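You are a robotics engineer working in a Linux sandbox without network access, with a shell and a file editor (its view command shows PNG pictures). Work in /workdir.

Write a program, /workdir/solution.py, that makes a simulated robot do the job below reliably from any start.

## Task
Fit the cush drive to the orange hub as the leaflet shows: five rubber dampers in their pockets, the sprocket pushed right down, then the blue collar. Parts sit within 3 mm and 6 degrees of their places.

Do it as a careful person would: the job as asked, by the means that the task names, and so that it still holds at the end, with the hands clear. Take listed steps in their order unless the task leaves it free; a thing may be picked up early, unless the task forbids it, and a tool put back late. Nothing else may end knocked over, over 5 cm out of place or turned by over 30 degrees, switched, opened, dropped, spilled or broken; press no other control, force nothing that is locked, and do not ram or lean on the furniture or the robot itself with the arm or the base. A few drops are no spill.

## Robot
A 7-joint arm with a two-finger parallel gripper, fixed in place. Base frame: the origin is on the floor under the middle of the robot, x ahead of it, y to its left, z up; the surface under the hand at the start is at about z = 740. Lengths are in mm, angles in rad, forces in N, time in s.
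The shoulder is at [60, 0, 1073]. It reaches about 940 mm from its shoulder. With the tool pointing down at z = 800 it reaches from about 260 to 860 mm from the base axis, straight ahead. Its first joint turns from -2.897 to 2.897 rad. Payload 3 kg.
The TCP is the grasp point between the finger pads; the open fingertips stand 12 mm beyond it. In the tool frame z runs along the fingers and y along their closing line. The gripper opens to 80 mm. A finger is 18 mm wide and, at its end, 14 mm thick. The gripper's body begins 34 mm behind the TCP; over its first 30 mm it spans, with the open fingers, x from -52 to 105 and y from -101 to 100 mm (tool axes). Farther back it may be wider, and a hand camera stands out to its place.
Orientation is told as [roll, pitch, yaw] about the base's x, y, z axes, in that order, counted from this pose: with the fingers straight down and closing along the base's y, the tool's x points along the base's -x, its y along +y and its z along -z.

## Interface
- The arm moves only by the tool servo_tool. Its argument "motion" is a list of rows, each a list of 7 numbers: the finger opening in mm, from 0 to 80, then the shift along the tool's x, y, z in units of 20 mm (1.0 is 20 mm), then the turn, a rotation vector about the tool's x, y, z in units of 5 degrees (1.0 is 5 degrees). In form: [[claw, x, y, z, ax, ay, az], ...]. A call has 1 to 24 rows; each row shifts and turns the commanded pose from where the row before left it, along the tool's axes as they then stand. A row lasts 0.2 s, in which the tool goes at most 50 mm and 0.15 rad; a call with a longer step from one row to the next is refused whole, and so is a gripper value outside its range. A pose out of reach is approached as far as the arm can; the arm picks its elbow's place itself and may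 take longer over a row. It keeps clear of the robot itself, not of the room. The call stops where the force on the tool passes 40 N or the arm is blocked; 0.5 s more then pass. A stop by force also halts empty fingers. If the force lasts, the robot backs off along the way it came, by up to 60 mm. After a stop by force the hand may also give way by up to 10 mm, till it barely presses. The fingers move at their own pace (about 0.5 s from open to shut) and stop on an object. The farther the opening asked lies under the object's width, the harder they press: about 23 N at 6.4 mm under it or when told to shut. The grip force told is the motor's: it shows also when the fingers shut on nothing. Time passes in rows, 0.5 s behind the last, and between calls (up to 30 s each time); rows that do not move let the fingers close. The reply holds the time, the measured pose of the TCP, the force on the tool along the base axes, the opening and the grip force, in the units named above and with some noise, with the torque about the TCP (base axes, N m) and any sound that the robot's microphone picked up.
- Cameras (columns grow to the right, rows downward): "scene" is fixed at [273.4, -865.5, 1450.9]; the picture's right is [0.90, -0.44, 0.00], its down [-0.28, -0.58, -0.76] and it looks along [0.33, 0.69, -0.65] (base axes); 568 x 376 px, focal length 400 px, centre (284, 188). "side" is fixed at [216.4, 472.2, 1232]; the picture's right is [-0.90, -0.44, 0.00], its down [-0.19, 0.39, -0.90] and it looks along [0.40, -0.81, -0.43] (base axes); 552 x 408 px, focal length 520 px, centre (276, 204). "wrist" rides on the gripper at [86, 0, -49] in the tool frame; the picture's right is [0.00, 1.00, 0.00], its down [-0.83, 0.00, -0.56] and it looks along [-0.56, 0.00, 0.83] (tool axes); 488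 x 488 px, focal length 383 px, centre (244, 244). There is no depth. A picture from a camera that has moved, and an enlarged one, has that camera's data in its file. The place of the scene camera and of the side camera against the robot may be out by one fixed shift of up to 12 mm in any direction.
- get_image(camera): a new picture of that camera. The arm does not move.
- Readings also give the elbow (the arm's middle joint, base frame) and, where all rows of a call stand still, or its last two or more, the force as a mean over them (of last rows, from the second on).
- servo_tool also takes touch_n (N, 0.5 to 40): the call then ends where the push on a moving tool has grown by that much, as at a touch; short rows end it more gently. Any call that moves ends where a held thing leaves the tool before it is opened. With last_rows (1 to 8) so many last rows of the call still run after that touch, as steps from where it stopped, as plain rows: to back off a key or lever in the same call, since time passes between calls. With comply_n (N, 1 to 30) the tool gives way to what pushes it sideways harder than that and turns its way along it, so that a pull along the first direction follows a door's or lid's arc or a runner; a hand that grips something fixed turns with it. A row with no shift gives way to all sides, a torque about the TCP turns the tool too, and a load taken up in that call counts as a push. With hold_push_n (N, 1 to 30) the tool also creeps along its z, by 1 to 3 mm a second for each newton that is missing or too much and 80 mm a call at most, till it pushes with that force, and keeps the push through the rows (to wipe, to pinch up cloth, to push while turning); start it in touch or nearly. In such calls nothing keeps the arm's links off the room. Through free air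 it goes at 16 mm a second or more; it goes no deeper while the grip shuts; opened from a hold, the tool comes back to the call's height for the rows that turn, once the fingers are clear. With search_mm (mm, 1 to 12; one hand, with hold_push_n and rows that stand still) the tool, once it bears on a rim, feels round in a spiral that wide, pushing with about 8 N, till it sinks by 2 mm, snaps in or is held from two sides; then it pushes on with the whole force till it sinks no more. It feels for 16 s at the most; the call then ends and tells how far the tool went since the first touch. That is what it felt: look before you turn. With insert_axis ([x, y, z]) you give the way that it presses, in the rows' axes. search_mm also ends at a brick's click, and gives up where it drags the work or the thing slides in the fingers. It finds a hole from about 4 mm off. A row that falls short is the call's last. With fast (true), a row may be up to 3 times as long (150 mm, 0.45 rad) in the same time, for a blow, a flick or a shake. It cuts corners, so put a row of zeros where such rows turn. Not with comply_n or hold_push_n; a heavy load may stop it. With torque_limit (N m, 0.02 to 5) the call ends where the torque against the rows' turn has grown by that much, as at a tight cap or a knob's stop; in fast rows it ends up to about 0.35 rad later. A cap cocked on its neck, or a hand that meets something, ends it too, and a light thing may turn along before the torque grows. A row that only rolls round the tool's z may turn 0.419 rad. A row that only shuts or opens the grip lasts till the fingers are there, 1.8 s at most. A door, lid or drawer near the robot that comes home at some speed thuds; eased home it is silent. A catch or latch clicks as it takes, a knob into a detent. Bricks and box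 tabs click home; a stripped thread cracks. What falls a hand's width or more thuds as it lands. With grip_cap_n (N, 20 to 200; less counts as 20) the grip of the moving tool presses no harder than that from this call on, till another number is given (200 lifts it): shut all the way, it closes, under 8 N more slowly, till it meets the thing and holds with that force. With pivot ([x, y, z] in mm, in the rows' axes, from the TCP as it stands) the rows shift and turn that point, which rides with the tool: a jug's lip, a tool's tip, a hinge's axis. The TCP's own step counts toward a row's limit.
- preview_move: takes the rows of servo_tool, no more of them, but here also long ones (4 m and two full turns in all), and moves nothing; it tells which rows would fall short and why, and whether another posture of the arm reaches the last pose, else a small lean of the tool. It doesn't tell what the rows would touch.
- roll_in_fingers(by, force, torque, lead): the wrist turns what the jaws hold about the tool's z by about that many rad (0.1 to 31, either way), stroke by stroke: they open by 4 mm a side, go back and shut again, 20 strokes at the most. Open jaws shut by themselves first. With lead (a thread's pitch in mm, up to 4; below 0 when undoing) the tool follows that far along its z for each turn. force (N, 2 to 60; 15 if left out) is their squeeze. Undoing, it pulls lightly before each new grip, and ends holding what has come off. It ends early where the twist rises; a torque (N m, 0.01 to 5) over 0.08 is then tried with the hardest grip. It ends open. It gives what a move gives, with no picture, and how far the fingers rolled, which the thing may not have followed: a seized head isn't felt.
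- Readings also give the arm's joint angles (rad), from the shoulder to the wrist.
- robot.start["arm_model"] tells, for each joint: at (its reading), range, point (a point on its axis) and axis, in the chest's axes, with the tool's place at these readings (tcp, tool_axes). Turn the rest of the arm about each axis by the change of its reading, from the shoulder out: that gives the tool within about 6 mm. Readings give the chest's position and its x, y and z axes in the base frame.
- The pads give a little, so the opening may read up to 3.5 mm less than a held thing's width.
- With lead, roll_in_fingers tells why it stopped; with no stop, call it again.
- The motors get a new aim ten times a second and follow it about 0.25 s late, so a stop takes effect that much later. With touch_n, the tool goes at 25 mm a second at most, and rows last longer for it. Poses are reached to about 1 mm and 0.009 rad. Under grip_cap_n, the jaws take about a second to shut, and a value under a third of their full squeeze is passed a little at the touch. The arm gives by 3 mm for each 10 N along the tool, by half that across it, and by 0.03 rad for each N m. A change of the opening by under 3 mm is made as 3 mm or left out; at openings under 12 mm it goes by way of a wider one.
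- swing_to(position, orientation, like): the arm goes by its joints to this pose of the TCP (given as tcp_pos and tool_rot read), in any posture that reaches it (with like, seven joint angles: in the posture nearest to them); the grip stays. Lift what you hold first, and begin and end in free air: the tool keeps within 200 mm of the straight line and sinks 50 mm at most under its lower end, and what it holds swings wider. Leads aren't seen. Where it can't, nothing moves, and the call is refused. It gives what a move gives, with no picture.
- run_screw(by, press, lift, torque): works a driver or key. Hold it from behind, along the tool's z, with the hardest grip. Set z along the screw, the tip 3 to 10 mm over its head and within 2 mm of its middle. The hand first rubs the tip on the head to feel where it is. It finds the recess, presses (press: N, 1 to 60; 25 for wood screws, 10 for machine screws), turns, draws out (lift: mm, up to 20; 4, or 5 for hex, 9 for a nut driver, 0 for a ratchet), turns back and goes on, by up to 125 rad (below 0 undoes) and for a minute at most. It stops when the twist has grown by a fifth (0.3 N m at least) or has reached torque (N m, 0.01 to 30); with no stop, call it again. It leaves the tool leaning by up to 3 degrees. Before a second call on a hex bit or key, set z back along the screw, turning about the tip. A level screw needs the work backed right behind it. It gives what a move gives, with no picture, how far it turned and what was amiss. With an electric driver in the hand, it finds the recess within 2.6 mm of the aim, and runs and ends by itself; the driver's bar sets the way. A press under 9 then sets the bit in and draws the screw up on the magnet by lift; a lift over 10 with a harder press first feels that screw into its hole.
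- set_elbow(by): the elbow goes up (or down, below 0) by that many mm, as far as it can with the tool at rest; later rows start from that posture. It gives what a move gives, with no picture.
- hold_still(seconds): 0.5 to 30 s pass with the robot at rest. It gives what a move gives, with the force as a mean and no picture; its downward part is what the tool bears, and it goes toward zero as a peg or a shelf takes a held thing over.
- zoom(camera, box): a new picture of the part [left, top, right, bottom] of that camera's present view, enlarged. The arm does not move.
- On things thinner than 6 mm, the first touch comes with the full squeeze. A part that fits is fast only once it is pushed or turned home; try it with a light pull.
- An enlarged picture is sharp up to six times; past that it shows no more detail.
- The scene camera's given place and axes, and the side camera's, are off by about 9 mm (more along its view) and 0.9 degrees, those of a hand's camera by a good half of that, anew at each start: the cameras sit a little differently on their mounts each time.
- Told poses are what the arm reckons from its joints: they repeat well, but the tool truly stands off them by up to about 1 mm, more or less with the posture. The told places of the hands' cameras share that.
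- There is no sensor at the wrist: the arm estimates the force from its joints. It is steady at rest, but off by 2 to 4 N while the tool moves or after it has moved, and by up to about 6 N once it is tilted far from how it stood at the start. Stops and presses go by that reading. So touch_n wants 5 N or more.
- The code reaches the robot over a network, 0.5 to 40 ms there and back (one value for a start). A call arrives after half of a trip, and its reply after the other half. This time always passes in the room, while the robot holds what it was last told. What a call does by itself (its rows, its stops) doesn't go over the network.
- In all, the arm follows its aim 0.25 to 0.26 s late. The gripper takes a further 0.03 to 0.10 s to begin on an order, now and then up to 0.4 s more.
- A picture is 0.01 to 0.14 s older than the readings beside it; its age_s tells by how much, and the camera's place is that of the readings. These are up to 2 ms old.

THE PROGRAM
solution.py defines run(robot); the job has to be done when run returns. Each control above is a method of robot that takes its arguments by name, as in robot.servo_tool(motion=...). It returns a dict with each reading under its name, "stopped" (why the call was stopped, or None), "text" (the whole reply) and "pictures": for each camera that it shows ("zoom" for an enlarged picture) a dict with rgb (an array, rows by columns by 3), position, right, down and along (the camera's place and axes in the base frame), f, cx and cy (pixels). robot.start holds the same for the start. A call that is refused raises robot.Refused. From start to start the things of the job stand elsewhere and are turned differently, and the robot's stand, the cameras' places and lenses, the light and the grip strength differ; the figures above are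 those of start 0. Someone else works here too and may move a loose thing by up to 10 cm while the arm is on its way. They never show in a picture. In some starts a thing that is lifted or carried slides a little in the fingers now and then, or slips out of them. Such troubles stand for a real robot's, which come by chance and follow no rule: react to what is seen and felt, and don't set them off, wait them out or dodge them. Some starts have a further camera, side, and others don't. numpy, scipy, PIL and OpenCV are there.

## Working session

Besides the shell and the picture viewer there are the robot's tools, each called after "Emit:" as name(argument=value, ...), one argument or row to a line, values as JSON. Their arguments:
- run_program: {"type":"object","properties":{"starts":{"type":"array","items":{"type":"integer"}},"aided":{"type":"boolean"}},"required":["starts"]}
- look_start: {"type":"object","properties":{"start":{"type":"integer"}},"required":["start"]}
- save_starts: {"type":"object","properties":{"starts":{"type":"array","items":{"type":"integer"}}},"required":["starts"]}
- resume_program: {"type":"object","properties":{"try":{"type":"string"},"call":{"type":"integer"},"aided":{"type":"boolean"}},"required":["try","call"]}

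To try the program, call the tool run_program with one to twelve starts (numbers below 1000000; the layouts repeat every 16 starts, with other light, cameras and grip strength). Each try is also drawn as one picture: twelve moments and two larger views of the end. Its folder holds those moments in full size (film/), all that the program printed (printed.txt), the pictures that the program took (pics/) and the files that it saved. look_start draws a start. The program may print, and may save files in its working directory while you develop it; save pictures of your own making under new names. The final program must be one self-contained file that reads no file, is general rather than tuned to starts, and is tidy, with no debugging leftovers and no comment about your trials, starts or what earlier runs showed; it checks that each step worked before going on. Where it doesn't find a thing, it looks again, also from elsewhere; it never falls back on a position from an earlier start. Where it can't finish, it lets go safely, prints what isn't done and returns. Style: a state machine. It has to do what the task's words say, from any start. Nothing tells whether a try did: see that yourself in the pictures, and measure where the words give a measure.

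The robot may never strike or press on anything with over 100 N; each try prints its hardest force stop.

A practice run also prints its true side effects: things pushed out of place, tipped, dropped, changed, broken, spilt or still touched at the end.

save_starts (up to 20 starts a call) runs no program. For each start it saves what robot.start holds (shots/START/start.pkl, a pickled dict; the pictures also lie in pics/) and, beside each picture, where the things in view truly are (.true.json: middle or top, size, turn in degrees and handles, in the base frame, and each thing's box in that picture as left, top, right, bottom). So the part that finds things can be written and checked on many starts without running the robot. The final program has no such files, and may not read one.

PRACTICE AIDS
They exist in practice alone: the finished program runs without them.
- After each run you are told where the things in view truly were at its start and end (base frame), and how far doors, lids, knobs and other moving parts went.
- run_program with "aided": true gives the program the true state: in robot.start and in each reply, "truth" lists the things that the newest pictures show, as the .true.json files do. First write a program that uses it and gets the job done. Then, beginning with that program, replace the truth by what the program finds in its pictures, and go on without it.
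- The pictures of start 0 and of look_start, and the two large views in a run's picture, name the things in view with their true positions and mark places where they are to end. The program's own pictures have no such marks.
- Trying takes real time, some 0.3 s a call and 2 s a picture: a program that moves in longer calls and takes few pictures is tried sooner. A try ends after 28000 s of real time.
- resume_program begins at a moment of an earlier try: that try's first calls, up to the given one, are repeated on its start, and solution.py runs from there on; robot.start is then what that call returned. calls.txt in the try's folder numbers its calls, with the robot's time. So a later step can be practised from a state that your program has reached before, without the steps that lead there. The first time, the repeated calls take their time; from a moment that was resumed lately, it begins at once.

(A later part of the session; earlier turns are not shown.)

```bash
cd /workdir; cat src/e_job.py src/z_dev.py
```

```text
# ----------------------------------------------------------------------- job

ORDER = (DAMPER, SPROCKET, COLLAR)
STATE_LIMIT = 600
# Yaw past the hub's azimuth, distance, lean and sideways offset of the views that calibrate the camera.
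CALIBRATION_VIEWS = ((0.0, 240, 0.0, 0), (-1.3, 250, -0.2, 60), (0.3, 280, -0.35, -60),
                     (1.5, 230, 0.17, 40), (2.9, 250, -0.15, -40))
# Yaws past its azimuth from which a fallen part is looked at.
EXAMINING_YAWS = (-1.6, -0.3, 1.0, 2.2, 3.3)
# Where a part is tried about its seat, in turn, if it does not go in: x, y and yaw.
FEEL_OFFSETS = ((0, 0, 0), (0, 0, 0), (-1.2, 0, 0), (1.2, 0, 0), (0, 1.2, 0.02), (0, -1.2, -0.02))


class Job:
    """The state machine: each state is a method that returns the next state."""

    def __init__(self, robot):
        self.arm, self.bench = Arm(robot), Bench()
        self.plan = self.hold = self.seat = self.guess = None
        self.lookouts, self.tried_spots, self.push_ends = [], [], []
        self.tries = Counter()

    def run(self):
        state = self.find_hub
        for _ in range(STATE_LIMIT):
            try:
                state = state()
            except Dropped:
                state = self.after_drop
            except (Blocked, self.arm.robot.Refused):
                state = self.back_off
            if state is None:
                return
        self.give_up()

    # -- helpers

    @property
    def shape(self):
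        """The kind of part whose turn it is."""
        return next((shape for shape in ORDER if self.bench.missing(shape)), None)

    def tried(self, what, limit):
        """Counts a try at something for the part in turn; tells whether that is over the limit."""
        self.tries[what] += 1
        return self.tries[what] > limit

    def way_to(self, target):
        if self.hold is None:
            return self.bench.route(self.arm.station, target, hand_skin(80), 40)
        skin = np.vstack([hand_skin(self.plan.grip.opening), placed(self.hold, part_skin(self.shape))])
        return self.bench.route(self.arm.station, target, skin, 30)

    def travel(self, way):
        if way is None or not self.arm.follow(way):
            raise Blocked
        self.arm.raise_elbow()

    def look_from(self, *tools):
        """A picture from the first of these poses that the arm can get to, or None."""
        for tool in tools:
            way = self.way_to(tool)
            if way is not None:
                self.travel(way)
                return self.arm.look()
        return None

    def overview(self, azimuth):
        return hand_pose(around_shoulder(azimuth, 420, self.bench.level + 380), azimuth)

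    def views_of(self, spot, yaw, distance, leans):
        tools = [self.arm.viewpoint(spot, azimuth_of(spot) + yaw, distance, lean) for lean in leans]
        return [tool for tool in tools if effort(tool) < 12]

    def plan_search(self, near):
        """Lists where to look: at that place, over the whole bench, then all round the hub."""
        centre = np.append(self.bench.hub[:2, 3], self.bench.level)
        spots = [np.append(near[:2], centre[2]), *(centre + circle(170, 0, 6))]
        close = [self.views_of(spot, 0, 360, (-0.4, -0.2, 0, 0.2)) for spot in spots]
        wide = [[self.overview(azimuth_of(centre) + turn)] for turn in (0, -0.45, 0.45, 0.9, -0.9)]
        self.lookouts, self.tried_spots = close[:1] + wide + close[1:], []

    def measure_hold(self):
        """Finds how the part sits between the fingers; gives the picture if it shows that."""
        view, shape = self.arm.look(), self.shape
        clear = view.clear(bodies_of(part for part in self.bench.fitted + self.bench.loose if part.shape is shape))
        fit = fit_held(view, shape, self.plan.grip, self.hold, clear)
        if fit.support < 0.62:
            return None
        self.hold = inv(view.tool) @ fit.frame
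        return view

    def let_go(self):
        self.hold = None
        self.arm.set_claw(self.plan.grip.opening)

    def carry_aside(self):
        """Brings the held part over the open bench; gives the rest that it will take there."""
        arm, opening = self.arm, self.plan.grip.opening
        rest = best_rest(self.shape, self.hold, opening) or Rest(0, -arm.tool[2, :3], 1)
        tool = self.bench.spot_aside(arm.station, self.shape, self.hold, opening, rest)
        self.travel(None if tool is None else self.way_to(raised(tool, 30)))
        return rest

    def put_down(self):
        """Lowers the held part till it touches, and lets go; gives its pose."""
        arm = self.arm
        lowest = placed(arm.aim @ self.hold, part_skin(self.shape))[:, 2].min()
        arm.line(raised(arm.aim, self.bench.level - 5 - lowest), 4, touch_n=6)
        frame = arm.tool @ self.hold
        self.let_go()
        arm.rise(50)
        return frame

    # -- states

    def find_hub(self):
        top = ROUGH_BENCH_LEVEL + HUB.height
        hints = [azimuth_of(spot) for view in self.arm.fixed_views()
                 for spot in wheel_spots(view, HUB, top) if radius_of(spot) < 900]
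        here = self.arm.station[0]
        for azimuth in hints[:2] + sorted(np.arange(-2.0, 2.1, 0.5), key=lambda a: abs(a - here)):
            view = self.look_from(self.overview(azimuth))
            for spot in wheel_spots(view, HUB, top) if view else []:
                fit = fit_wheel(view, HUB, spot)
                if fit.support > 0.5 and fit.visible > 0.7:
                    self.bench.hub = fit.frame
                    self.bench.surveys = [view]
                    return self.survey
        return self.give_up

    def survey(self):
        bench = self.bench
        for turn in (-0.45, 0.45):
            view = self.look_from(self.overview(azimuth_of(bench.hub[:3, 3]) + turn))
            bench.surveys += [view] if view else []
        bench.plate = find_plate(bench.surveys, bench.hub, bench.level)
        bench.leaflet = find_leaflet(bench.surveys, bench.hub, bench.level)
        return self.calibrate

    def calibrate(self):
        """Views of the hub from all round give its place and the hand camera's true mount."""
        bench, arm = self.bench, self.arm
        centre, views, fits = bench.hub[:3, 3], [], []
        for yaw, distance, lean, side in CALIBRATION_VIEWS:
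            yaw += azimuth_of(centre) + 0.2 * self.tries["calibrate"]
            view = self.look_from(arm.viewpoint(centre, yaw, distance, lean, side))
            fit = fit_wheel(view, HUB, centre) if view else Fit(None)
            if fit.support > 0.5:
                views.append(view)
                fits.append(fit)
        hub, mount, error = calibrate(views, fits) if len(views) > 3 else (None, None, np.inf)
        if error > 0.7 + 0.3 * self.tries["calibrate"]:
            return self.give_up if self.tried("calibrate", 3) else self.calibrate
        bench.hub, arm.mount = hub, mount
        for view in bench.surveys + views:
            view.camera = view.tool @ mount
        bench.plate = find_plate(bench.surveys, hub, bench.level)
        bench.leaflet = find_leaflet(bench.surveys + views, hub, bench.level)
        for view in bench.surveys + views:
            bench.note(view)
        self.plan_search(centre)
        return self.choose

    def choose(self):
        bench = self.bench
        if self.shape is None:
            return self.finish
        if self.arm.wound_up and not self.tried("unwind", 2):
            return self.unwind
        if bench.unseen(self.shape) and self.lookouts:
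            return self.search
        self.plan = bench.plan(self.shape, self.arm.station)
        if self.plan:
            return self.approach
        if self.tried("search", 2):
            return self.give_up
        bench.loose = [part for part in bench.loose if part.shape is not self.shape]
        self.plan_search(bench.hub[:3, 3])
        return self.search

    def unwind(self):
        self.travel(self.way_to(self.overview(azimuth_of(self.bench.hub[:3, 3]))))
        self.arm.unwind()
        return self.choose

    def search(self):
        """Looks from the next place for parts that are not accounted for."""
        bench = self.bench
        self.arm.claw = 80
        view = self.look_from(*self.lookouts[0])
        if view:
            bench.note(view)
            for guess in bench.strays(view, self.shape) if bench.unseen(self.shape) else []:
                if all(norm((guess.middle - spot)[:2]) > 60 for spot in self.tried_spots):
                    self.guess = guess
                    self.tried_spots.append(guess.middle)
                    return self.turn_over if guess.shape is UPTURNED else self.examine
        del self.lookouts[0]
        return self.choose

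    def turn_over(self):
        """Rolls an upturned sprocket over its rim, so that it tips back onto its vanes."""
        arm, spot, grip = self.arm, self.guess.middle, UPTURNED.grip
        view = self.look_from(*self.views_of(spot, 0, 280, (-0.5, -0.3, -0.1, 0.1)))
        fit = fit_wheel(view, UPTURNED, spot, tilt=0.05) if view else Fit(None)
        roll = self.bench.roll(arm.station, fit.frame) if fit.support > 0.55 else None
        if roll is None or self.tried("turn over", 4):
            return self.choose
        route, tools = roll
        arm.claw = grip.opening
        self.travel(route)
        if arm.line(tools[0], 4, touch_n=8) and arm.take_hold(grip.width):
            arm.follow(tools[1:])
        arm.set_claw(grip.opening)
        arm.move(arm.aim @ pose((0, 0, -HOVER)), 3)
        self.plan_search(arm.aim[:3, 3])
        arm.rise(100)
        return self.choose

    def examine(self):
        """Looks at a fallen part from several sides, to find how it lies."""
        bench, shape, spot = self.bench, self.shape, self.guess.middle
        self.arm.claw = 80
        views = [self.look_from(*self.views_of(spot, yaw, 250, (0.1, -0.1, -0.3, -0.5))) for yaw in EXAMINING_YAWS]
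        views = [view for view in views if view]
        fit = Fit(None)
        if len(views) > 1:
            fit = fit_fallen(views, self.guess, bench.level, bench.bodies(), bench.look_alikes(shape))
        if fit.support < 0.6 or fit.visible < 0.15:
            return self.choose
        self.seat = next((seat for seat in bench.free_seats(shape) if alike(fit.frame, seat, 14, 0.35)), None)
        if self.seat is not None and not self.tried("push in", 2):
            return self.press
        bench.loose.append(Part(shape, fit.frame, examined=True))
        return self.choose

    def approach(self):
        """Hovers over the part and looks again, since it may have been moved."""
        bench, arm = self.bench, self.arm
        if self.tried("approach", 40):
            return self.give_up
        arm.claw = self.plan.grip.opening
        self.travel(self.way_to(self.plan.backed(HOVER)))
        known, spot = len(bench.loose), self.plan.part.middle
        found = bench.note(arm.look())
        plan = bench.plan(self.shape, arm.station)
        if plan is None or (len(bench.loose) < known and bench.unseen(self.shape)):
            self.plan_search(spot)
            return self.choose
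        self.plan, part = plan, plan.part
        if not alike(arm.aim, plan.backed(HOVER), 20, 0.3):
            return self.approach
        if part.examined or (part in found and part.seen_from < 230 and part.support > 0.75):
            self.tries["unclear"] = 0
            return self.grasp
        if not self.tried("unclear", 1):
            return self.approach
        bench.loose.remove(part)
        self.guess = part
        return self.examine

    def grasp(self):
        bench, arm, plan = self.bench, self.arm, self.plan
        arm.claw = plan.grip.opening
        arm.move(plan.backed(HOVER - 10))
        arm.move(plan.backed(35))
        held = arm.line(plan.tool, 4, touch_n=8) and arm.take_hold(plan.grip.width)
        bench.loose.remove(plan.part)
        self.plan_search(plan.part.middle)
        if not held:
            bench.failed_grips.append(plan.tool)
            self.let_go()
            arm.move(plan.backed(HOVER))
            bench.note(arm.look())
            return self.choose
        self.hold = inv(arm.tool) @ plan.tool @ plan.hold
        arm.move(plan.backed(40), 12)
        self.measure_hold()
        return self.carry if plan.direct else self.set_aside

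    def set_aside(self):
        """Puts the part down on the open bench, where it can be taken with a better grip."""
        bench, shape = self.bench, self.shape
        if self.tried("set aside", 12):
            return self.give_up
        rest, before = self.carry_aside(), self.hold
        if self.measure_hold() and not alike(before, self.hold, 10, 0.2):
            return self.set_aside
        part = Part(shape, self.put_down())
        bench.detour_cost += DETOUR_COST
        self.plan_search(part.middle)
        if rest.regrips:
            self.guess = part
            return self.examine
        bench.loose.append(Part(shape, pose(np.append(part.middle[:2], bench.level), heading(part.frame[:3, 0]))))
        return self.choose

    def carry(self):
        """Brings the part over its seat, and lines it up by a picture that shows it with the hub."""
        bench, shape, before = self.bench, self.shape, self.hold
        self.seat = bench.best_seat(self.arm.station, shape, self.hold, self.plan.grip.opening)[1]
        way = None
        if self.seat is not None and self.plan.direct and not self.tried("carry", 9):
            way = self.way_to(raised(self.seat, bench.gate_over(self.seat)) @ inv(self.hold))
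        if way is None:
            self.tries["carry"] = 0
            return self.set_aside
        self.travel(way)
        view = self.measure_hold()
        if view is None:
            return self.set_aside
        if not alike(before, self.hold, 3, 0.08):
            return self.carry
        clear = view.clear(bodies_of([Part(shape, view.tool @ self.hold), *bench.fitted]), 5)
        fit = refine({view: FAR * clear}, HUB, bench.hub, (0.5, 0.5, 0.1, 1e-4, 1e-4, 0.002), (4, 2, 2))
        if fit.support > 0.5:
            self.seat = fit.frame @ inv(bench.hub) @ self.seat
        return self.insert

    def insert(self):
        """Lowers the part as far as the fingers have room, and lets go once it is well in."""
        arm, shape = self.arm, self.shape
        x, y, yaw = FEEL_OFFSETS[self.tries["insert"] % len(FEEL_OFFSETS)]
        if self.tried("insert", 20):
            return self.give_up
        fitting, seated = shape.fitting, self.seat @ pose((x, y, 0), yaw) @ inv(self.hold)
        skin = hand_skin(self.plan.grip.opening)
        lowest = next((up for up in np.arange(0, fitting.release, 0.5)
                       if self.bench.clearance([raised(seated, up)], skin) > 1), fitting.release - 1)
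        arm.move(raised(seated, self.bench.gate_over(self.seat) - 4))
        arm.move(raised(seated, fitting.mouth + 6), 15)
        arm.line(raised(seated, lowest), 3, touch_n=fitting.touch)
        if arm.tool[2, 3] - seated[2, 3] > fitting.release:
            arm.move(raised(seated, self.bench.gate_over(self.seat)), 12)
            return self.carry
        top = placed(arm.tool @ self.hold, part_skin(shape))[:, 2].max()
        self.let_go()
        arm.rise(max(5, top + 5 - placed(arm.tool, skin)[:, 2].min()), 10)
        return self.press

    def press(self):
        """Pushes the part home with the fingertips; where they stop tells whether it is seated."""
        arm, shape = self.arm, self.shape
        spot, tips = placed(self.seat, shape.fitting.push_point), fingertips(shape.fitting.push_opening)
        tool = hand_pose(spot, heading(-self.seat[:3, 0] if shape is DAMPER else -arm.aim[:3, 0]), shape.lean)
        tool = tool @ pose((0, 0, PAD_MIDDLE[2] - FINGERTIP))
        tool = raised(tool, spot[2] - placed(tool, tips)[:, 2].min())
        if norm((arm.aim - tool)[:3, 3]) > 50:
            self.travel(self.way_to(raised(tool, 30)))
        arm.set_claw(shape.fitting.push_opening)
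        arm.move(raised(tool, max(15, placed(arm.aim, tips)[:, 2].min() - spot[2])))
        home, tolerance = (np.median(self.push_ends), 1.8) if self.push_ends else (0.0, 2.5)
        for force in (20, 28):
            met = not arm.line(raised(tool, -6), 3, touch_n=7)
            end = (arm.push(force, -UP, 2.4) if met else arm.tool)[2, 3] - tool[2, 3]
            if end < home + tolerance:
                break
        arm.move(raised(tool, max(end, 0) + 20), 10)
        arm.claw = 80
        arm.move(raised(tool, GATE + 10))
        if abs(end - home) > tolerance:
            self.guess = Part(shape, raised(self.seat, end - home))
            return self.examine
        self.push_ends.append(end)
        return self.inspect

    def inspect(self):
        """A look at the hub confirms that the part stayed in its seat."""
        bench, view, part = self.bench, self.arm.look(), Part(self.shape, self.seat)
        if not colour_share(view, part, view.clear()) < 0.2:
            bench.fitted.append(part)
            bench.failed_grips, bench.detour_cost = [], DETOUR_COST
            self.tries.clear()
        bench.note(view)
        self.plan_search(part.middle)
        return self.choose

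    def after_drop(self):
        self.plan_search(self.arm.tool[:3, 3])
        self.hold = None
        self.arm.rise(25)
        self.arm.claw = 80
        self.arm.rise(35)
        return self.choose

    def back_off(self):
        if self.tried("back off", 6):
            return self.give_up
        self.arm.line(raised(self.arm.aim, 50))
        if self.hold is not None:
            return self.carry
        if self.plan:
            self.bench.failed_grips.append(self.plan.tool)
        return self.find_hub if self.arm.mount is CAMERA_MOUNT else self.choose

    def finish(self):
        self.arm.line(raised(self.arm.aim, 60))
        print("The cush drive is fitted.")

    def give_up(self):
        for step in (self.carry_aside, self.put_down):
            with suppress(Blocked, Dropped, self.arm.robot.Refused):
                if self.arm.held_width:
                    step()
        self.arm.held_width = None
        self.arm.line(raised(self.arm.aim, 60))
        left = [f"{self.bench.missing(shape)} x {shape.name}" for shape in ORDER if self.bench.missing(shape)]
        print("Not fitted:", ", ".join(left))


def run(robot):
    Job(robot).run()


# ================================================================ development recorder
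import pickle, time, traceback, functools, builtins
np.set_printoptions(precision=1, suppress=True, linewidth=200)
UPTURNED.name = "upturned"
DEV = {"log": [], "n": 0, "truth": None, "job": None, "text": [], "notes": []}
def log(*a): DEV["text"].append(" ".join(str(x) for x in a))
def note(*a): log("!!", *a); DEV["notes"].append(" ".join(str(x) for x in a))

def _mid(fr, shape): return placed(fr, shape.middle if shape is not SPROCKET else (0, 0, 28))
def _desc(fr, shape=None):
    p = fr[:3, 3] if shape is None else _mid(fr, shape)
    return "%s y%.1f t%.1f" % (p, np.degrees(heading(fr[:3, 0])), np.degrees(tilt_of(fr)))

def _truth(fr, shape):
    th = [t for t in (DEV["truth"] or []) if shape.name in t["name"]]
    if not th: return ""
    b = min(th, key=lambda t: norm(np.array(t["centre"]) - _mid(fr, shape)))
    return " | true %s y%s t%s" % (b["centre"], b["yaw"], b["tilt"])

class Spy:
    def __init__(self, robot):
        self._r = robot; self.start = robot.start; self.Refused = robot.Refused
    def __getattr__(self, name):
        f = getattr(self._r, name)
        def g(**k):
            if name == "servo_tool" and "tamper" in DEV: k = DEV["tamper"](self, k)
            r = f(**k); DEV["n"] += 1
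            if "truth" in r and name == "get_image": DEV["truth"] = r["truth"] if isinstance(r["truth"], list) else None
            if name == "servo_tool":
                opts = {a: b for a, b in k.items() if a != "motion"}
                snd = [l for l in r["text"].split("\n") if "sound" in l or "heard" in l]
                if opts or r["stopped"] or snd or DEV.get("verbose"):
                    log("      #%d t%.0f %drows %s -> %s F%s o%.1f g%.0f %s %s" % (DEV["n"], r["t"], len(k["motion"]), {a: b for a, b in opts.items() if a != "insert_axis"}, r["tcp_pos"], r["contact_force"], r["opening"], r["gripper_force"], "touch" if "as much as" in (r["stopped"] or "") else (r["stopped"] or "")[:200], snd or ""))
            if name == "get_image":
                job = DEV["job"]
                DEV["log"].append(dict(n=DEV["n"], state=DEV.get("state"), camera=k["camera"], picture=r["pictures"][k["camera"]], tool=job.arm.tool, opening=job.arm.opening, truth=DEV["truth"], mount=job.arm.mount, hold=job.hold, hub=job.bench.hub, guess=job.guess and (job.guess.shape.name, job.guess.frame),
                    fitted=[(p.shape.name, p.frame) for p in job.bench.fitted], loose=[(p.shape.name, p.frame, p.examined) for p in job.bench.loose], leaflet=job.bench.leaflet, plate=job.bench.plate, grip=job.plan and (job.plan.part.shape.name, job.plan.part.shape.grips.index(job.plan.grip))))
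            return r
        return g

def _state(name):
    f = getattr(Job, name)
    @functools.wraps(f)
    def g(self):
        last = DEV.get("state"); DEV["state"] = name; t = time.process_time()
        r = self.arm.reading
        if name != "choose": log("[%s] #%d t%.0f j3=%.2f j5=%.2f j6=%.2f j7=%.2f o%.1f" % (name, DEV["n"], r["t"], *np.array(r["joint angles"])[[2, 4, 5, 6]], r["opening"]))
        if name in ("after_drop", "back_off", "give_up"): note("%s@%s#%d" % (name, last, DEV["n"]), self.shape and self.shape.name, "z%.0f" % r["tcp_pos"][2], "hub%.0f" % (norm(np.array(r["tcp_pos"][:2]) - self.bench.hub[:2, 3]) if self.bench.hub is not None else -1))
        DEV["counts"][name] += 1
        out = f(self)
        if name == "calibrate" or (name == "search" and not self.bench.unseen(self.shape)):
            log("   hub", _desc(self.bench.hub), "mount", twist_between(CAMERA_MOUNT, self.arm.mount) * [1, 1, 1, 1e3, 1e3, 1e3], "leaflet", None if self.bench.leaflet is None else _desc(self.bench.leaflet))
            for p in self.bench.loose: log("     ", p.shape.name, _desc(p.frame, p.shape), "from %.0f sup%.2f" % (p.seen_from, p.support))
        if name in ("choose", "approach") and self.plan and self.shape and out.__name__ in ("approach", "grasp", "examine"):
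            p = self.plan; s = station_of(p.tool)
            log("   plan", p.part.shape.name, _desc(p.part.frame, p.part.shape) + (_truth(p.part.frame, p.part.shape) if name == "approach" else ""), "sup%.2f" % p.part.support, "grip", p.part.shape.grips.index(p.grip), "direct" if p.direct else "aside", "r%.0f yaw%.2f lean%.0f roll%.0f eff%.1f" % (s[1], s[3], -np.degrees(s[4]), np.degrees(s[5]), effort(p.tool)), "cpu%.1f" % (time.process_time() - t))
        if name == "press": log("   ends", np.array(self.push_ends))
        if name == "grasp" and out.__name__ == "choose": note("missed#%d" % DEV["n"], self.shape.name)
        if name == "insert" and out.__name__ == "carry": note("noinsert#%d" % DEV["n"], self.shape.name)
        if name == "press" and out.__name__ != "inspect": note("notseated#%d" % DEV["n"], self.shape.name)
        if name == "carry" and out.__name__ == "set_aside": note("carry->aside#%d" % DEV["n"], self.shape.name)
        return out
    setattr(Job, name, g)

for _n in [n for n in vars(Job) if n in "find_hub survey calibrate choose search examine approach grasp set_aside carry insert press inspect take_out after_drop back_off finish give_up turn_over unwind".split()]: _state(_n)

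def _wrap(name, after):
    f = globals()[name]
    def g(*a, **k):
        out = f(*a, **k); after(out, *a, **k); return out
    globals()[name] = g

def _held(o, view, shape, grip, hold, *a):
    d = twist_between(hold, inv(view.tool) @ o.frame) * [1, 1, 1, 57.3, 57.3, 57.3]
    log("   held sup%.2f vis%.2f" % (o.support, o.visible), _desc(o.frame, shape) + _truth(o.frame, shape), "d", d)
    if o.support < 0.72 or norm(d[:3]) > 2.5 or norm(d[3:]) > 3: note("held#%d %s sup%.2f d%.0fmm %.0fdeg" % (DEV["n"], shape.name[0], o.support, norm(d[:3]), norm(d[3:])))
_wrap("fit_held", _held)
_wrap("fit_fallen", lambda o, views, guess, *a: note("fallen#%d %s %dv sup%.2f vis%.2f" % (DEV["n"], guess.shape.name[0], len(views), o.support, o.visible), _desc(o.frame, guess.shape) + _truth(o.frame, guess.shape)))
_wrap("calibrate", lambda o, *a: (note if o[2] > 0.45 or abs(o[0][2, 3] - 824) > 1 else log)("calibration error %.2f z%.1f" % (o[2], o[0][2, 3])))
_wrap("colour_share", lambda o, view, part, *a: DEV.get("state") == "inspect" and part.frame[2, 3] > 790 and (note if not o > 0.35 else log)("   share %.2f" % o))
_wrap("refine", lambda o, d, shape, start, *a: DEV.get("state") == "carry" and shape is HUB and o.support and log("   hub refit sup%.2f vis%.2f" % (o.support, o.visible), twist_between(start, o.frame) * [1, 1, 1, 57.3, 57.3, 57.3]))

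def run(robot):
    spy = Spy(robot); job = DEV["job"] = Job(spy); DEV["n"] = 0; DEV["counts"] = Counter()
    for k in ("log", "text", "notes"): DEV[k].clear()
    t = time.time()
    try:
        DEV.get("main", Job.run)(job)
    except Exception:
        print(traceback.format_exc()[-700:])
    finally:
        print("; ".join(DEV["notes"])[:900])
        print({k: DEV["counts"][k] for k in ("search", "examine", "set_aside", "turn_over", "unwind") if DEV["counts"][k]}, "real %.0f" % (time.time() - t))
        open("log.txt", "w").write("\n".join(DEV["text"]) + "\n")
        pickle.dump(DEV["log"], open("log.pkl", "wb"))
```

```bash
cd /workdir; cat build.py my/drop.py my/seed.py my/restore.py my/go.py my/dbg.py my/t_fall.py my/ed.py; ls runs | tail -40
```

```text
import sys,glob
parts=sorted(glob.glob('/workdir/src/[a-e]_*.py'))
text=''.join(('\n\n' if 'b_vision' in p else '')+open(p).read() for p in parts)
open('/workdir/my/lib.py','w').write(text)
if 'final' not in sys.argv:
    text+=open('/workdir/src/z_dev.py').read()
    for extra in sys.argv[1:]: text+=open(extra).read()
open('/workdir/solution.py','w').write(text)
compile(text,'solution.py','exec'); print(len(text.splitlines()),'lines')


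# ---- forced drops for practice
DROP = dict(done=Counter(), rng=None)
DROP_LIMIT = {"damper": 1, "sprocket": 1, "collar": 2}
def _tamper(spy, k):
    job = DEV["job"]
    if DROP["rng"] is None or DEV["n"] < 3:
        DROP["rng"] = np.random.default_rng(int(abs(spy.start["tcp_pos"][0] * 10 + spy.start["tcp_pos"][1] * 1000)) + SEED); DROP["done"] = Counter()
    rng = DROP["rng"]
    if DEV["state"] != "carry" or not job.arm.held_width or len(k["motion"]) < 3: return k
    key = (job.shape.name, len(job.bench.fitted))
    if DROP["done"][key] >= DROP_LIMIT[job.shape.name] or rng.random() > CHANCE[job.shape.name]: return k
    DROP["done"][key] += 1
    rows = [list(r) for r in k["motion"]]
    at = min(int(rng.integers(1, len(rows))), 17)
    out = rows[:at + 2]
    for r in out[at:]: r[0] = min(80, job.arm.opening + 14)
    out += [[min(80, job.arm.opening + 14)] + [0] * 6] + [[0] * 7] * 4
    log("   FORCED DROP row", at, "of", len(rows))
    return dict(k, motion=out)
DEV["tamper"] = _tamper
SEED = 1; CHANCE = {"damper": 0.35, "sprocket": 1, "collar": 1}


def restore(job, path, n):
    L = pickle.load(open(path + "/log.pkl", "rb")); e = [x for x in L if x["n"] <= n][-1]
    SH = {s.name: s for s in ORDER}; b = job.bench
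    b.hub, b.plate, b.leaflet, job.arm.mount = e["hub"], e["plate"], e["leaflet"], e["mount"]
    b.fitted = [Part(SH[k], f) for k, f in e["fitted"]]
    b.loose = [Part(SH[l[0]], l[1], 400, 1, l[2]) for l in e["loose"]]
    for x in L:
        if x["state"] in ("find_hub", "survey") and x["camera"] == "wrist":
            v = View(x["picture"], x["tool"], x["opening"]); v.camera = v.tool @ e["mount"]; b.surveys.append(v)
    job.push_ends = [-0.3] if b.fitted else []
    job.arm.robot.start = dict(job.arm.robot.start, **{"joint angles": [0.1, -0.48, 0.02, 2.45, 0.01, 1.2, 0.15]})
def resumed(path, n, first):
    def main(job):
        restore(job, path, n); job.plan_search(job.arm.tool[:3, 3]); job.find_hub = getattr(job, first); job.run()
    DEV["main"] = main
resumed("/workdir/runs/014_start3", 341, "after_drop")
import sys,pickle,glob
sys.path.insert(0,'/workdir/my')
from lib import *
import lib
from PIL import Image
np.set_printoptions(precision=2,suppress=True,linewidth=200)
SH={s.name:s for s in (DAMPER,SPROCKET,COLLAR)}
def load(run,start=None):
    return pickle.load(open(glob.glob(f'/workdir/runs/{int(run):03d}_start{"*" if start is None else start}')[0]+'/log.pkl','rb'))
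def view_of(e,mount=None):
    if e['camera']!='wrist': return View(e['picture'])
    v=View(e['picture'],e['tool'],e['opening']); v.camera=e['tool']@(e['mount'] if mount is None else mount); return v
def bench_of(e):
    b=Bench(); b.hub,b.plate,b.leaflet=e['hub'],e['plate'],e['leaflet']
    b.fitted=[Part(SH[n],f) for n,f in e['fitted']]; b.loose=[Part(SH[l[0]],l[1],400,1,len(l)>2 and l[2]) for l in e['loose']]; return b
def canvas(e,s=2,gamma=1):
    im=(255*(e['picture']['rgb']/255.)**gamma).astype(np.uint8)
    return cv2.resize(im,None,fx=s,fy=s,interpolation=cv2.INTER_CUBIC)
def dots(im,px,s,col,r=1):
    for p in px:
        if np.isfinite(p).all() and abs(p).max()<5000: cv2.circle(im,tuple(int(c) for c in np.round(((p+.5)*s-.5)*4)),r*4,col,-1,cv2.LINE_AA,2)
def draw(im,v,shape,frame,s,fit=None):
    ed=shape.edges(v,frame); dots(im,v.project(placed(frame,ed.points)),s,(0,255,0))
    if fit is not None and fit.matches:
        m=fit.matches.get(v)
        if m: bad=abs(v.misfit(frame,m))>.8; dots(im,m[1][bad],s,(255,0,0))
def sheet(ims,cols,f='/workdir/my/a.png'):
    h=max(i.shape[0] for i in ims); w=max(i.shape[1] for i in ims)
    S=np.zeros((h*((len(ims)+cols-1)//cols),w*cols,3),np.uint8)
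    for k,i in enumerate(ims): S[k//cols*h:k//cols*h+i.shape[0],k%cols*w:k%cols*w+i.shape[1]]=i
    Image.fromarray(S).save(f)
def label(im,t): cv2.putText(im,str(t),(4,16),0,0.55,(255,0,255),2); return im
from dbg import *
import glob,time,os
def cases(minrun=14):
    out=[]
    for d in sorted(glob.glob('/workdir/runs/*_start*')):
        if int(d.split('/')[-1][:3])<minrun: continue
        try: L=pickle.load(open(d+'/log.pkl','rb'))
        except Exception: continue
        for k,g in itertools.groupby(L,key=lambda e:(e['state'],e.get('guess') and tuple(e['guess'][1][:3,3]))):
            g=list(g)
            if k[0]=='examine' and len(g)>1: out.append((d[14:],g))
    return out
def truth_of(g,name,near):
    th=[t for e in g for t in (e['truth'] or []) if name in t['name']]
    return min(th,key=lambda t:norm((np.array(t['centre'])-near)[:2])) if th else None
def run_case(c):
    d,g=c; e=g[0]; shape=SH[e['guess'][0]]; guess=Part(shape,e['guess'][1]); b=bench_of(e); views=[view_of(x) for x in g]
    t=time.process_time(); f=fit_fallen(views,guess,b.level,b.bodies(),b.look_alikes(shape)); t=time.process_time()-t
    mid=placed(f.frame,shape.middle if shape is not SPROCKET else (0,0,28)); tr=truth_of(g,shape.name,guess.middle)
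    return f,views,shape,'%s #%d %s %dv guess%s sup%.2f vis%.2f %s t%.0f | %s t%s err%.1f cpu%.1f'%(d,g[-1]['n'],shape.name[0],len(g),np.round(guess.middle),f.support,f.visible,np.round(mid),np.degrees(tilt_of(f.frame)),tr and tr['centre'],tr and tr['tilt'],norm(mid-tr['centre']) if tr else -1,t)
if __name__=='__main__':
    from multiprocessing import Pool
    C=cases(int(sys.argv[1]))
    def f(k): return str(k)+' '+run_case(C[k])[3]
    cv2.setNumThreads(1)
    with Pool(2) as p:
        for s in p.imap(f,range(len(C))): print(s)
def sub(f,*pairs):
    p='/workdir/src/'+f if '/' not in f else f; s=open(p).read()
    for a,b in zip(pairs[::2],pairs[1::2]):
        assert s.count(a)==1,(s.count(a),a)
        s=s.replace(a,b)
    open(p,'w').write(s)
002_start1
003_start0
004_start0
005_start0
006_start0
007_start0
008_start0
009_start0
010_start0
011_start1
011_start2
011_start3
011_start4
012_start10
012_start11
012_start12
012_start5
012_start6
012_start7
012_start8
012_start9
013_start10
013_start11
013_start12
013_start13
013_start14
013_start15
013_start8
014_start1
014_start2
014_start3
014_start4
015_start3
016_start3
017_start16
017_start17
017_start18
017_start19
017_start20
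017_start21
```

```bash
cd /workdir; grep -n "FORCED" runs/017_start21/log.txt; tail -n 90 runs/017_start21/log.txt | cut -c1-220
```

```text
20:   FORCED DROP row 10 of 14
56:   FORCED DROP row 9 of 10
144:   FORCED DROP row 1 of 7
[examine] #332 t553 j3=0.02 j5=-0.01 j6=1.63 j7=0.01 o80.0
!! fallen#347 d 5v sup0.92 vis0.93 [594.9 246.6 759. ] y174.4 t89.9 | true [594.0, 248.0, 759.0] y110.0 t90
   plan damper [357.9 555.2 759.3] y173.1 t89.9 sup0.00 grip 0 aside r629 yaw1.54 lean35 roll-0 eff0.0 cpu1.5
[approach] #347 t572 j3=0.32 j5=-0.22 j6=1.02 j7=-3.15 o80.0
   plan damper [357.9 555.2 759.3] y173.1 t89.9 | true [356.0, 555.0, 759.0] y157.0 t90 sup0.00 grip 0 aside r629 yaw1.54 lean35 roll-0 eff0.0 cpu1.3
[grasp] #350 t587 j3=0.48 j5=0.43 j6=0.80 j7=-2.03 o80.0
      #353 t592 9rows {'touch_n': 8} -> [370.1, 548.7, 771.2] F[1.4, 0.3, 0.0] o80.0 g0  
   held sup1.00 vis0.87 [357.6 556.3 797.3] y174.8 t89.5 | true [356.0, 557.0, 798.0] y-124.0 t90 d [ 0.  -0.7  0.5  0.   0.3 -0.2]
[set_aside] #357 t596 j3=0.47 j5=0.43 j6=0.76 j7=-2.05 o67.1
   held sup1.00 vis0.87 [289.7 536.6 784.9] y168.3 t0.2 | true [288.0, 537.0, 785.0] y169.0 t1 d [ 0.2  0.   0.1 -0.   0.3 -0. ]
      #361 t604 9rows {'touch_n': 6} -> [277.0, 539.0, 767.9] F[-1.4, -1.0, -0.2] o67.1 g25 touch 
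   plan damper [289.  536.6 754.4] y168.3 t0.0 sup0.00 grip 0 direct r582 yaw-1.39 lean10 roll0 eff0.2 cpu0.2
[approach] #363 t606 j3=-0.43 j5=-0.95 j6=0.88 j7=-0.72 o80.0
   plan damper [289.1 536.6 754.2] y168.3 t0.0 | true [288.0, 537.0, 754.0] y169.0 t0 sup1.00 grip 0 direct r582 yaw-1.39 lean10 roll-0 eff0.2 cpu0.2
[grasp] #368 t616 j3=-0.41 j5=0.02 j6=0.55 j7=1.45 o80.0
      #371 t620 9rows {'touch_n': 8} -> [279.9, 538.1, 769.7] F[-0.3, 0.7, -0.8] o80.0 g0  
   held sup0.97 vis0.85 [289.4 536.4 793.5] y168.2 t0.3 | true [288.0, 537.0, 794.0] y169.0 t0 d [-0.  -0.3  0.2  0.1 -0.3  0.1]
[carry] #375 t624 j3=-0.37 j5=0.04 j6=0.50 j7=1.44 o67.0
   held sup0.90 vis0.77 [570.3 388.6 917.8] y9.0 t0.1 | true [569.0, 390.0, 918.0] y9.0 t0 d [-0.1  0.1  0.1 -0.  -0.2  0.1]
   hub refit sup0.70 vis0.48 [ 0.2  0.2 -0.   0.  -0.   0. ]
[insert] #379 t634 j3=0.08 j5=0.04 j6=1.11 j7=-2.69 o67.0
[back_off] #381 t636 j3=0.06 j5=0.05 j6=0.97 j7=-2.70 o67.2
!! back_off@insert#381 damper z880 hub60
[carry] #382 t638 j3=0.07 j5=0.04 j6=1.06 j7=-2.69 o67.1
   held sup0.95 vis0.77 [571.  388.6 917.9] y8.5 t12.0 | true [570.0, 390.0, 918.0] y9.0 t12 d [ 4.6 -0.4 -0.4  1.1 12.2 -0.4]
!! held#385 d sup0.95 d5mm 12deg
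[carry] #385 t639 j3=0.07 j5=0.04 j6=1.11 j7=-2.68 o67.1
   held sup0.89 vis0.83 [569.7 387.8 918.2] y8.6 t0.3 | true [569.0, 389.0, 919.0] y9.0 t1 d [ 0.  -0.  -0.   0.   0.1  0. ]
   hub refit sup0.70 vis0.53 [ 0.5  0.  -0.1  0.  -0.   0. ]
[insert] #388 t642 j3=0.10 j5=0.09 j6=1.41 j7=-2.71 o67.1
[back_off] #390 t644 j3=0.08 j5=0.10 j6=1.31 j7=-2.73 o67.1
!! back_off@insert#390 damper z878 hub61
[carry] #391 t645 j3=0.09 j5=0.09 j6=1.38 j7=-2.71 o67.1
   held sup0.90 vis0.82 [571.6 387.9 918.4] y8.9 t6.6 | true [571.0, 389.0, 918.0] y9.0 t9 d [ 2.7 -0.2 -0.8  0.4  6.7 -0.4]
!! held#394 d sup0.90 d3mm 7deg
[carry] #394 t647 j3=0.09 j5=0.09 j6=1.42 j7=-2.71 o67.1
   held sup0.95 vis0.82 [569.9 388.6 919.1] y9.1 t0.4 | true [569.0, 389.0, 919.0] y9.0 t2 d [ 0.1 -0.  -0.  -0.1  0.1 -0.2]
   hub refit sup0.68 vis0.49 [ 0.   0.  -0.1  0.  -0.  -0. ]
[insert] #397 t649 j3=0.11 j5=0.12 j6=1.58 j7=-2.71 o67.1
[back_off] #399 t652 j3=0.09 j5=0.13 j6=1.48 j7=-2.73 o67.1
!! back_off@insert#399 damper z877 hub59
[carry] #400 t653 j3=0.10 j5=0.12 j6=1.54 j7=-2.71 o67.2
   held sup0.94 vis0.83 [570.  388.3 918.4] y9.1 t8.0 | true [569.0, 389.0, 919.0] y9.0 t8 d [ 2.7 -0.2 -0.7  0.4  8.2 -0.4]
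!! held#403 d sup0.94 d3mm 8deg
[carry] #403 t654 j3=0.10 j5=0.12 j6=1.60 j7=-2.70 o67.2
   held sup0.95 vis0.83 [569.8 388.3 919. ] y9.3 t0.1 | true [569.0, 389.0, 919.0] y9.0 t0 d [-0.   0.   0.  -0.   0.  -0.1]
   hub refit sup0.65 vis0.43 [ 0.3 -0.2 -0.1 -0.  -0.   0. ]
[insert] #406 t657 j3=0.12 j5=0.14 j6=1.82 j7=-2.69 o67.2
[back_off] #408 t659 j3=0.13 j5=0.14 j6=1.74 j7=-2.70 o67.2
!! back_off@insert#408 damper z877 hub64
[carry] #409 t660 j3=0.14 j5=0.13 j6=1.79 j7=-2.68 o67.2
   held sup0.99 vis0.83 [570.5 388.2 918. ] y9.5 t7.3 | true [570.0, 389.0, 918.0] y10.0 t8 d [ 2.5 -0.1 -1.3  0.1  7.3 -0.7]
!! held#412 d sup0.99 d3mm 7deg
[carry] #412 t662 j3=0.14 j5=0.13 j6=1.82 j7=-2.67 o67.2
!! carry->aside#412 damper
[set_aside] #412 t662 j3=0.14 j5=0.13 j6=1.82 j7=-2.67 o67.2
   held sup0.99 vis0.83 [268.2 544.5 787. ] y-37.2 t8.9 | true [267.0, 544.0, 787.0] y-37.0 t10 d [ 0.1 -0.1  0.  -0.1  0.1  0. ]
      #417 t672 9rows {'touch_n': 6} -> [276.0, 537.4, 770.1] F[0.6, 1.3, 2.1] o67.2 g26 touch 
   plan damper [267.  544.2 754.4] y-37.2 t0.0 sup0.00 grip 0 direct r580 yaw1.30 lean5 roll0 eff0.2 cpu0.1
[approach] #419 t674 j3=0.41 j5=0.75 j6=0.60 j7=-2.06 o80.0
   plan damper [268.1 543.5 753.9] y-37.3 t0.0 | true [267.0, 544.0, 754.0] y-37.0 t0 sup1.00 grip 0 direct r580 yaw1.30 lean5 roll-0 eff0.3 cpu0.4
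[grasp] #422 t677 j3=0.04 j5=0.12 j6=0.55 j7=-1.42 o80.0
      #425 t682 9rows {'touch_n': 8} -> [274.8, 538.4, 768.6] F[-0.1, -0.9, 0.6] o80.0 g0  
   held sup1.00 vis0.85 [268.4 543.  794.3] y-36.6 t0.3 | true [267.0, 543.0, 794.0] y-37.0 t0 d [-0.2 -0.1  0.  -0.3 -0.3 -0.2]
[carry] #429 t685 j3=0.05 j5=0.13 j6=0.50 j7=-1.43 o67.0
   held sup0.93 vis0.74 [570.  387.2 917.3] y8.6 t0.4 | true [569.0, 388.0, 918.0] y9.0 t0 d [ 0.1  0.1 -0.1  0.2  0.   0.3]
   hub refit sup0.67 vis0.46 [ 0.3  0.2 -0.  -0.  -0.   0. ]
[insert] #432 t691 j3=-0.03 j5=0.07 j6=0.99 j7=-2.70 o67.0
[back_off] #434 t693 j3=-0.03 j5=0.07 j6=0.86 j7=-2.72 o67.2
!! back_off@insert#434 damper z879 hub58
[carry] #435 t694 j3=-0.03 j5=0.06 j6=0.95 j7=-2.71 o67.1
   held sup0.95 vis0.73 [570.7 388.9 918.1] y9.1 t7.1 | true [570.0, 390.0, 918.0] y9.0 t8 d [ 2.6 -0.2  0.5  0.3  7.1 -0.3]
!! held#438 d sup0.95 d3mm 7deg
[carry] #438 t696 j3=-0.02 j5=0.06 j6=0.99 j7=-2.69 o67.1
   held sup0.86 vis0.77 [569.7 388.8 919.2] y8.6 t0.3 | true [569.0, 390.0, 919.0] y9.0 t0 d [ 0.  -0.  -0.1  0.1 -0.1  0.1]
   hub refit sup0.72 vis0.50 [ 0.2  0.  -0.  -0.  -0.  -0. ]
[insert] #441 t698 j3=-0.01 j5=0.10 j6=1.17 j7=-2.72 o67.1
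[back_off] #443 t701 j3=-0.02 j5=0.12 j6=1.05 j7=-2.72 o67.1
!! back_off@insert#443 damper z878 hub59
[carry] #444 t702 j3=-0.01 j5=0.11 j6=1.13 j7=-2.71 o67.1
   held sup0.70 vis0.77 [571.  388.3 918.5] y8.5 t1.0 | true [570.0, 390.0, 918.0] y9.0 t6 d [ 1.2 -0.1 -0.3  0.3  1.1  0.1]
!! held#447 d sup0.70 d1mm 1deg
   hub refit sup0.71 vis0.49 [ 0.3 -0.3 -0.  -0.  -0.  -0. ]
[insert] #447 t704 j3=-0.01 j5=0.10 j6=1.17 j7=-2.71 o67.1
[back_off] #449 t707 j3=-0.02 j5=0.12 j6=1.07 j7=-2.75 o67.1
!! back_off@insert#449 damper z878 hub58
[give_up] #449 t707 j3=-0.02 j5=0.12 j6=1.07 j7=-2.75 o67.1
!! give_up@back_off#449 damper z878 hub58
      #451 t718 24rows {'touch_n': 6} -> [401.4, 502.5, 838.1] F[1.3, 0.1, 0.3] o67.1 g26  
      #452 t722 19rows {'touch_n': 6} -> [401.3, 502.5, 780.4] F[-1.4, -0.7, -1.6] o67.1 g26 touch 
```

```bash
cd /workdir; grep -n "FORCED\|force" runs/017_start20/log.txt | cut -c1-300; tail -n 70 runs/017_start20/log.txt | cut -c1-220
```

```text
20:   FORCED DROP row 10 of 14
93:      #193 t311 4rows {} -> [574.6, -150.3, 845.1] F[-0.3, -1.2, 3.7] o13.7 g0 stopped in row 2: the force on the tool passed its limit at 40 N (the readings are from after the stop); the commanded pose is now the measured one 
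130:   FORCED DROP row 16 of 21
[search] #271 t421 j3=-0.36 j5=0.16 j6=1.15 j7=-3.38 o80.0
[search] #276 t442 j3=-0.52 j5=0.20 j6=1.53 j7=-0.13 o80.0
[search] #280 t446 j3=-0.29 j5=-0.13 j6=1.21 j7=0.12 o80.0
[search] #284 t451 j3=-0.25 j5=-0.11 j6=1.20 j7=0.10 o80.0
   hub [ 589.8 -199.8  823.9] y72.0 t0.0 mount [ 8.2 -1.8 -4.7  7.4 -3.3 -5.2] leaflet [ 805.8 -175.8  739.9] y-3.8 t0.0
      damper [907.3 224.  753.9] y-149.4 t0.1 from 700 sup0.67
      sprocket [ 500.9 -395.8  767.6] y60.7 t0.1 from 481 sup0.95
      collar [ 545.4 -550.1  748.4] y0.0 t0.0 from 594 sup0.89
   plan damper [907.3 224.  753.9] y-149.4 t0.1 sup0.67 grip 0 aside r867 yaw0.28 lean35 roll-0 eff3.1 cpu0.5
[approach] #287 t455 j3=0.13 j5=0.06 j6=1.19 j7=-0.05 o80.0
   plan damper [907.3 224.  753.9] y-149.4 t0.1 | true [901.0, 221.0, 759.0] y54.0 t90 sup0.67 grip 0 aside r867 yaw0.28 lean35 roll-0 eff3.1 cpu0.8
[approach] #290 t460 j3=0.28 j5=-0.05 j6=0.35 j7=-0.39 o80.0
   plan damper [907.3 224.  753.9] y-149.4 t0.1 | true [901.0, 221.0, 759.0] y54.0 t90 sup0.67 grip 0 aside r867 yaw0.28 lean35 roll-0 eff3.1 cpu0.9
[examine] #293 t463 j3=0.28 j5=-0.05 j6=0.36 j7=-0.38 o80.0
[search] #298 t476 j3=0.33 j5=-0.29 j6=0.51 j7=-3.20 o80.0
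[search] #302 t483 j3=-0.06 j5=-0.03 j6=1.19 j7=0.02 o80.0
[search] #306 t490 j3=-0.32 j5=-0.15 j6=1.20 j7=0.13 o80.0
[search] #309 t496 j3=0.09 j5=-0.05 j6=1.36 j7=0.04 o80.0
[search] #312 t499 j3=0.17 j5=-0.07 j6=1.56 j7=0.04 o80.0
[search] #315 t501 j3=0.15 j5=0.01 j6=1.35 j7=0.01 o80.0
[search] #318 t504 j3=-0.05 j5=0.00 j6=1.33 j7=0.01 o80.0
[search] #321 t507 j3=-0.14 j5=0.04 j6=1.48 j7=-0.03 o80.0
[search] #324 t510 j3=-0.03 j5=0.02 j6=1.32 j7=-0.00 o80.0
[examine] #327 t513 j3=0.03 j5=-0.01 j6=1.47 j7=0.01 o80.0
!! fallen#342 d 5v sup0.15 vis0.35 [ 571.8 -155.   827.6] y-157.6 t50.7 | true [575.0, -156.0, 818.0] y108.0 t0
[search] #342 t532 j3=0.17 j5=-0.10 j6=1.13 j7=-3.22 o80.0
[search] #346 t551 j3=-0.22 j5=0.06 j6=1.47 j7=-0.04 o80.0
[search] #349 t554 j3=-0.19 j5=-0.08 j6=1.20 j7=0.07 o80.0
[search] #352 t557 j3=-0.38 j5=-0.17 j6=1.21 j7=0.15 o80.0
   hub [ 589.8 -199.8  823.9] y72.0 t0.0 mount [ 8.2 -1.8 -4.7  7.4 -3.3 -5.2] leaflet [ 805.8 -175.8  739.9] y-3.8 t0.0
      damper [907.3 223.8 753.9] y-149.2 t0.1 from 700 sup0.68
      sprocket [ 500.6 -395.3  767.4] y60.7 t0.0 from 319 sup0.94
      collar [ 545.4 -549.9  748.4] y0.0 t0.0 from 593 sup0.90
   plan damper [907.3 223.8 753.9] y-149.2 t0.1 sup0.68 grip 0 aside r866 yaw0.28 lean35 roll-0 eff3.1 cpu0.5
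[approach] #355 t561 j3=0.01 j5=0.01 j6=1.19 j7=-0.01 o80.0
   plan damper [907.3 223.8 753.9] y-149.2 t0.1 | true [901.0, 221.0, 759.0] y54.0 t90 sup0.68 grip 0 aside r866 yaw0.28 lean35 roll-0 eff3.1 cpu0.7
[examine] #358 t566 j3=0.21 j5=0.07 j6=0.36 j7=-0.44 o80.0
[search] #363 t578 j3=0.39 j5=-0.37 j6=0.53 j7=-3.17 o80.0
[search] #367 t586 j3=0.02 j5=0.01 j6=1.19 j7=-0.01 o80.0
[search] #371 t593 j3=-0.41 j5=-0.19 j6=1.21 j7=0.16 o80.0
[search] #374 t598 j3=-0.04 j5=0.02 j6=1.36 j7=-0.01 o80.0
[search] #377 t601 j3=0.04 j5=-0.01 j6=1.55 j7=0.01 o80.0
[search] #380 t604 j3=0.02 j5=0.00 j6=1.34 j7=0.01 o80.0
[search] #383 t606 j3=-0.17 j5=-0.01 j6=1.33 j7=0.02 o80.0
[search] #386 t609 j3=-0.26 j5=0.07 j6=1.47 j7=-0.05 o80.0
[search] #389 t612 j3=-0.14 j5=0.06 j6=1.32 j7=-0.03 o80.0
[examine] #392 t615 j3=-0.08 j5=0.02 j6=1.47 j7=-0.01 o80.0
!! fallen#407 d 5v sup0.44 vis0.24 [ 588.8 -162.7  822.8] y-36.6 t51.5 | true [575.0, -156.0, 818.0] y108.0 t0
[search] #407 t634 j3=0.09 j5=-0.06 j6=1.13 j7=-3.25 o80.0
[search] #411 t646 j3=-0.29 j5=0.09 j6=1.48 j7=-0.06 o80.0
[search] #414 t649 j3=-0.29 j5=-0.13 j6=1.20 j7=0.11 o80.0
[search] #418 t653 j3=-0.28 j5=-0.13 j6=1.20 j7=0.11 o80.0
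   hub [ 589.8 -199.8  823.9] y72.0 t0.0 mount [ 8.2 -1.8 -4.7  7.4 -3.3 -5.2] leaflet [ 805.8 -175.8  739.9] y-3.8 t0.0
      damper [907.  223.6 753.9] y-149.2 t0.1 from 700 sup0.73
      sprocket [ 500.7 -395.4  767.3] y60.7 t0.0 from 320 sup0.94
      collar [ 545.9 -550.2  748.5] y0.0 t0.0 from 594 sup0.95
   plan damper [907.  223.6 753.9] y-149.2 t0.1 sup0.73 grip 0 aside r866 yaw0.28 lean35 roll-0 eff3.1 cpu0.2
[approach] #421 t657 j3=0.10 j5=0.05 j6=1.19 j7=-0.04 o80.0
   plan damper [907.  223.6 753.9] y-149.2 t0.1 | true [901.0, 221.0, 759.0] y54.0 t90 sup0.73 grip 0 aside r866 yaw0.28 lean35 roll-0 eff3.1 cpu0.5
[examine] #424 t662 j3=0.27 j5=-0.03 j6=0.36 j7=-0.40 o80.0
[search] #429 t674 j3=0.30 j5=-0.24 j6=0.51 j7=-3.23 o80.0
[search] #433 t682 j3=-0.08 j5=-0.04 j6=1.19 j7=0.03 o80.0
[search] #437 t688 j3=-0.40 j5=-0.19 j6=1.21 j7=0.16 o80.0
[search] #440 t694 j3=0.01 j5=0.00 j6=1.37 j7=0.00 o80.0
[search] #443 t696 j3=0.08 j5=-0.03 j6=1.56 j7=0.03 o80.0
[search] #446 t699 j3=0.07 j5=0.00 j6=1.34 j7=0.00 o80.0
[search] #449 t702 j3=-0.13 j5=-0.01 j6=1.32 j7=0.02 o80.0
[search] #452 t704 j3=-0.22 j5=0.06 j6=1.46 j7=-0.04 o80.0
[give_up] #455 t707 j3=-0.15 j5=0.07 j6=1.33 j7=-0.04 o80.0
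!! give_up@choose#455 damper z1000 hub121
```

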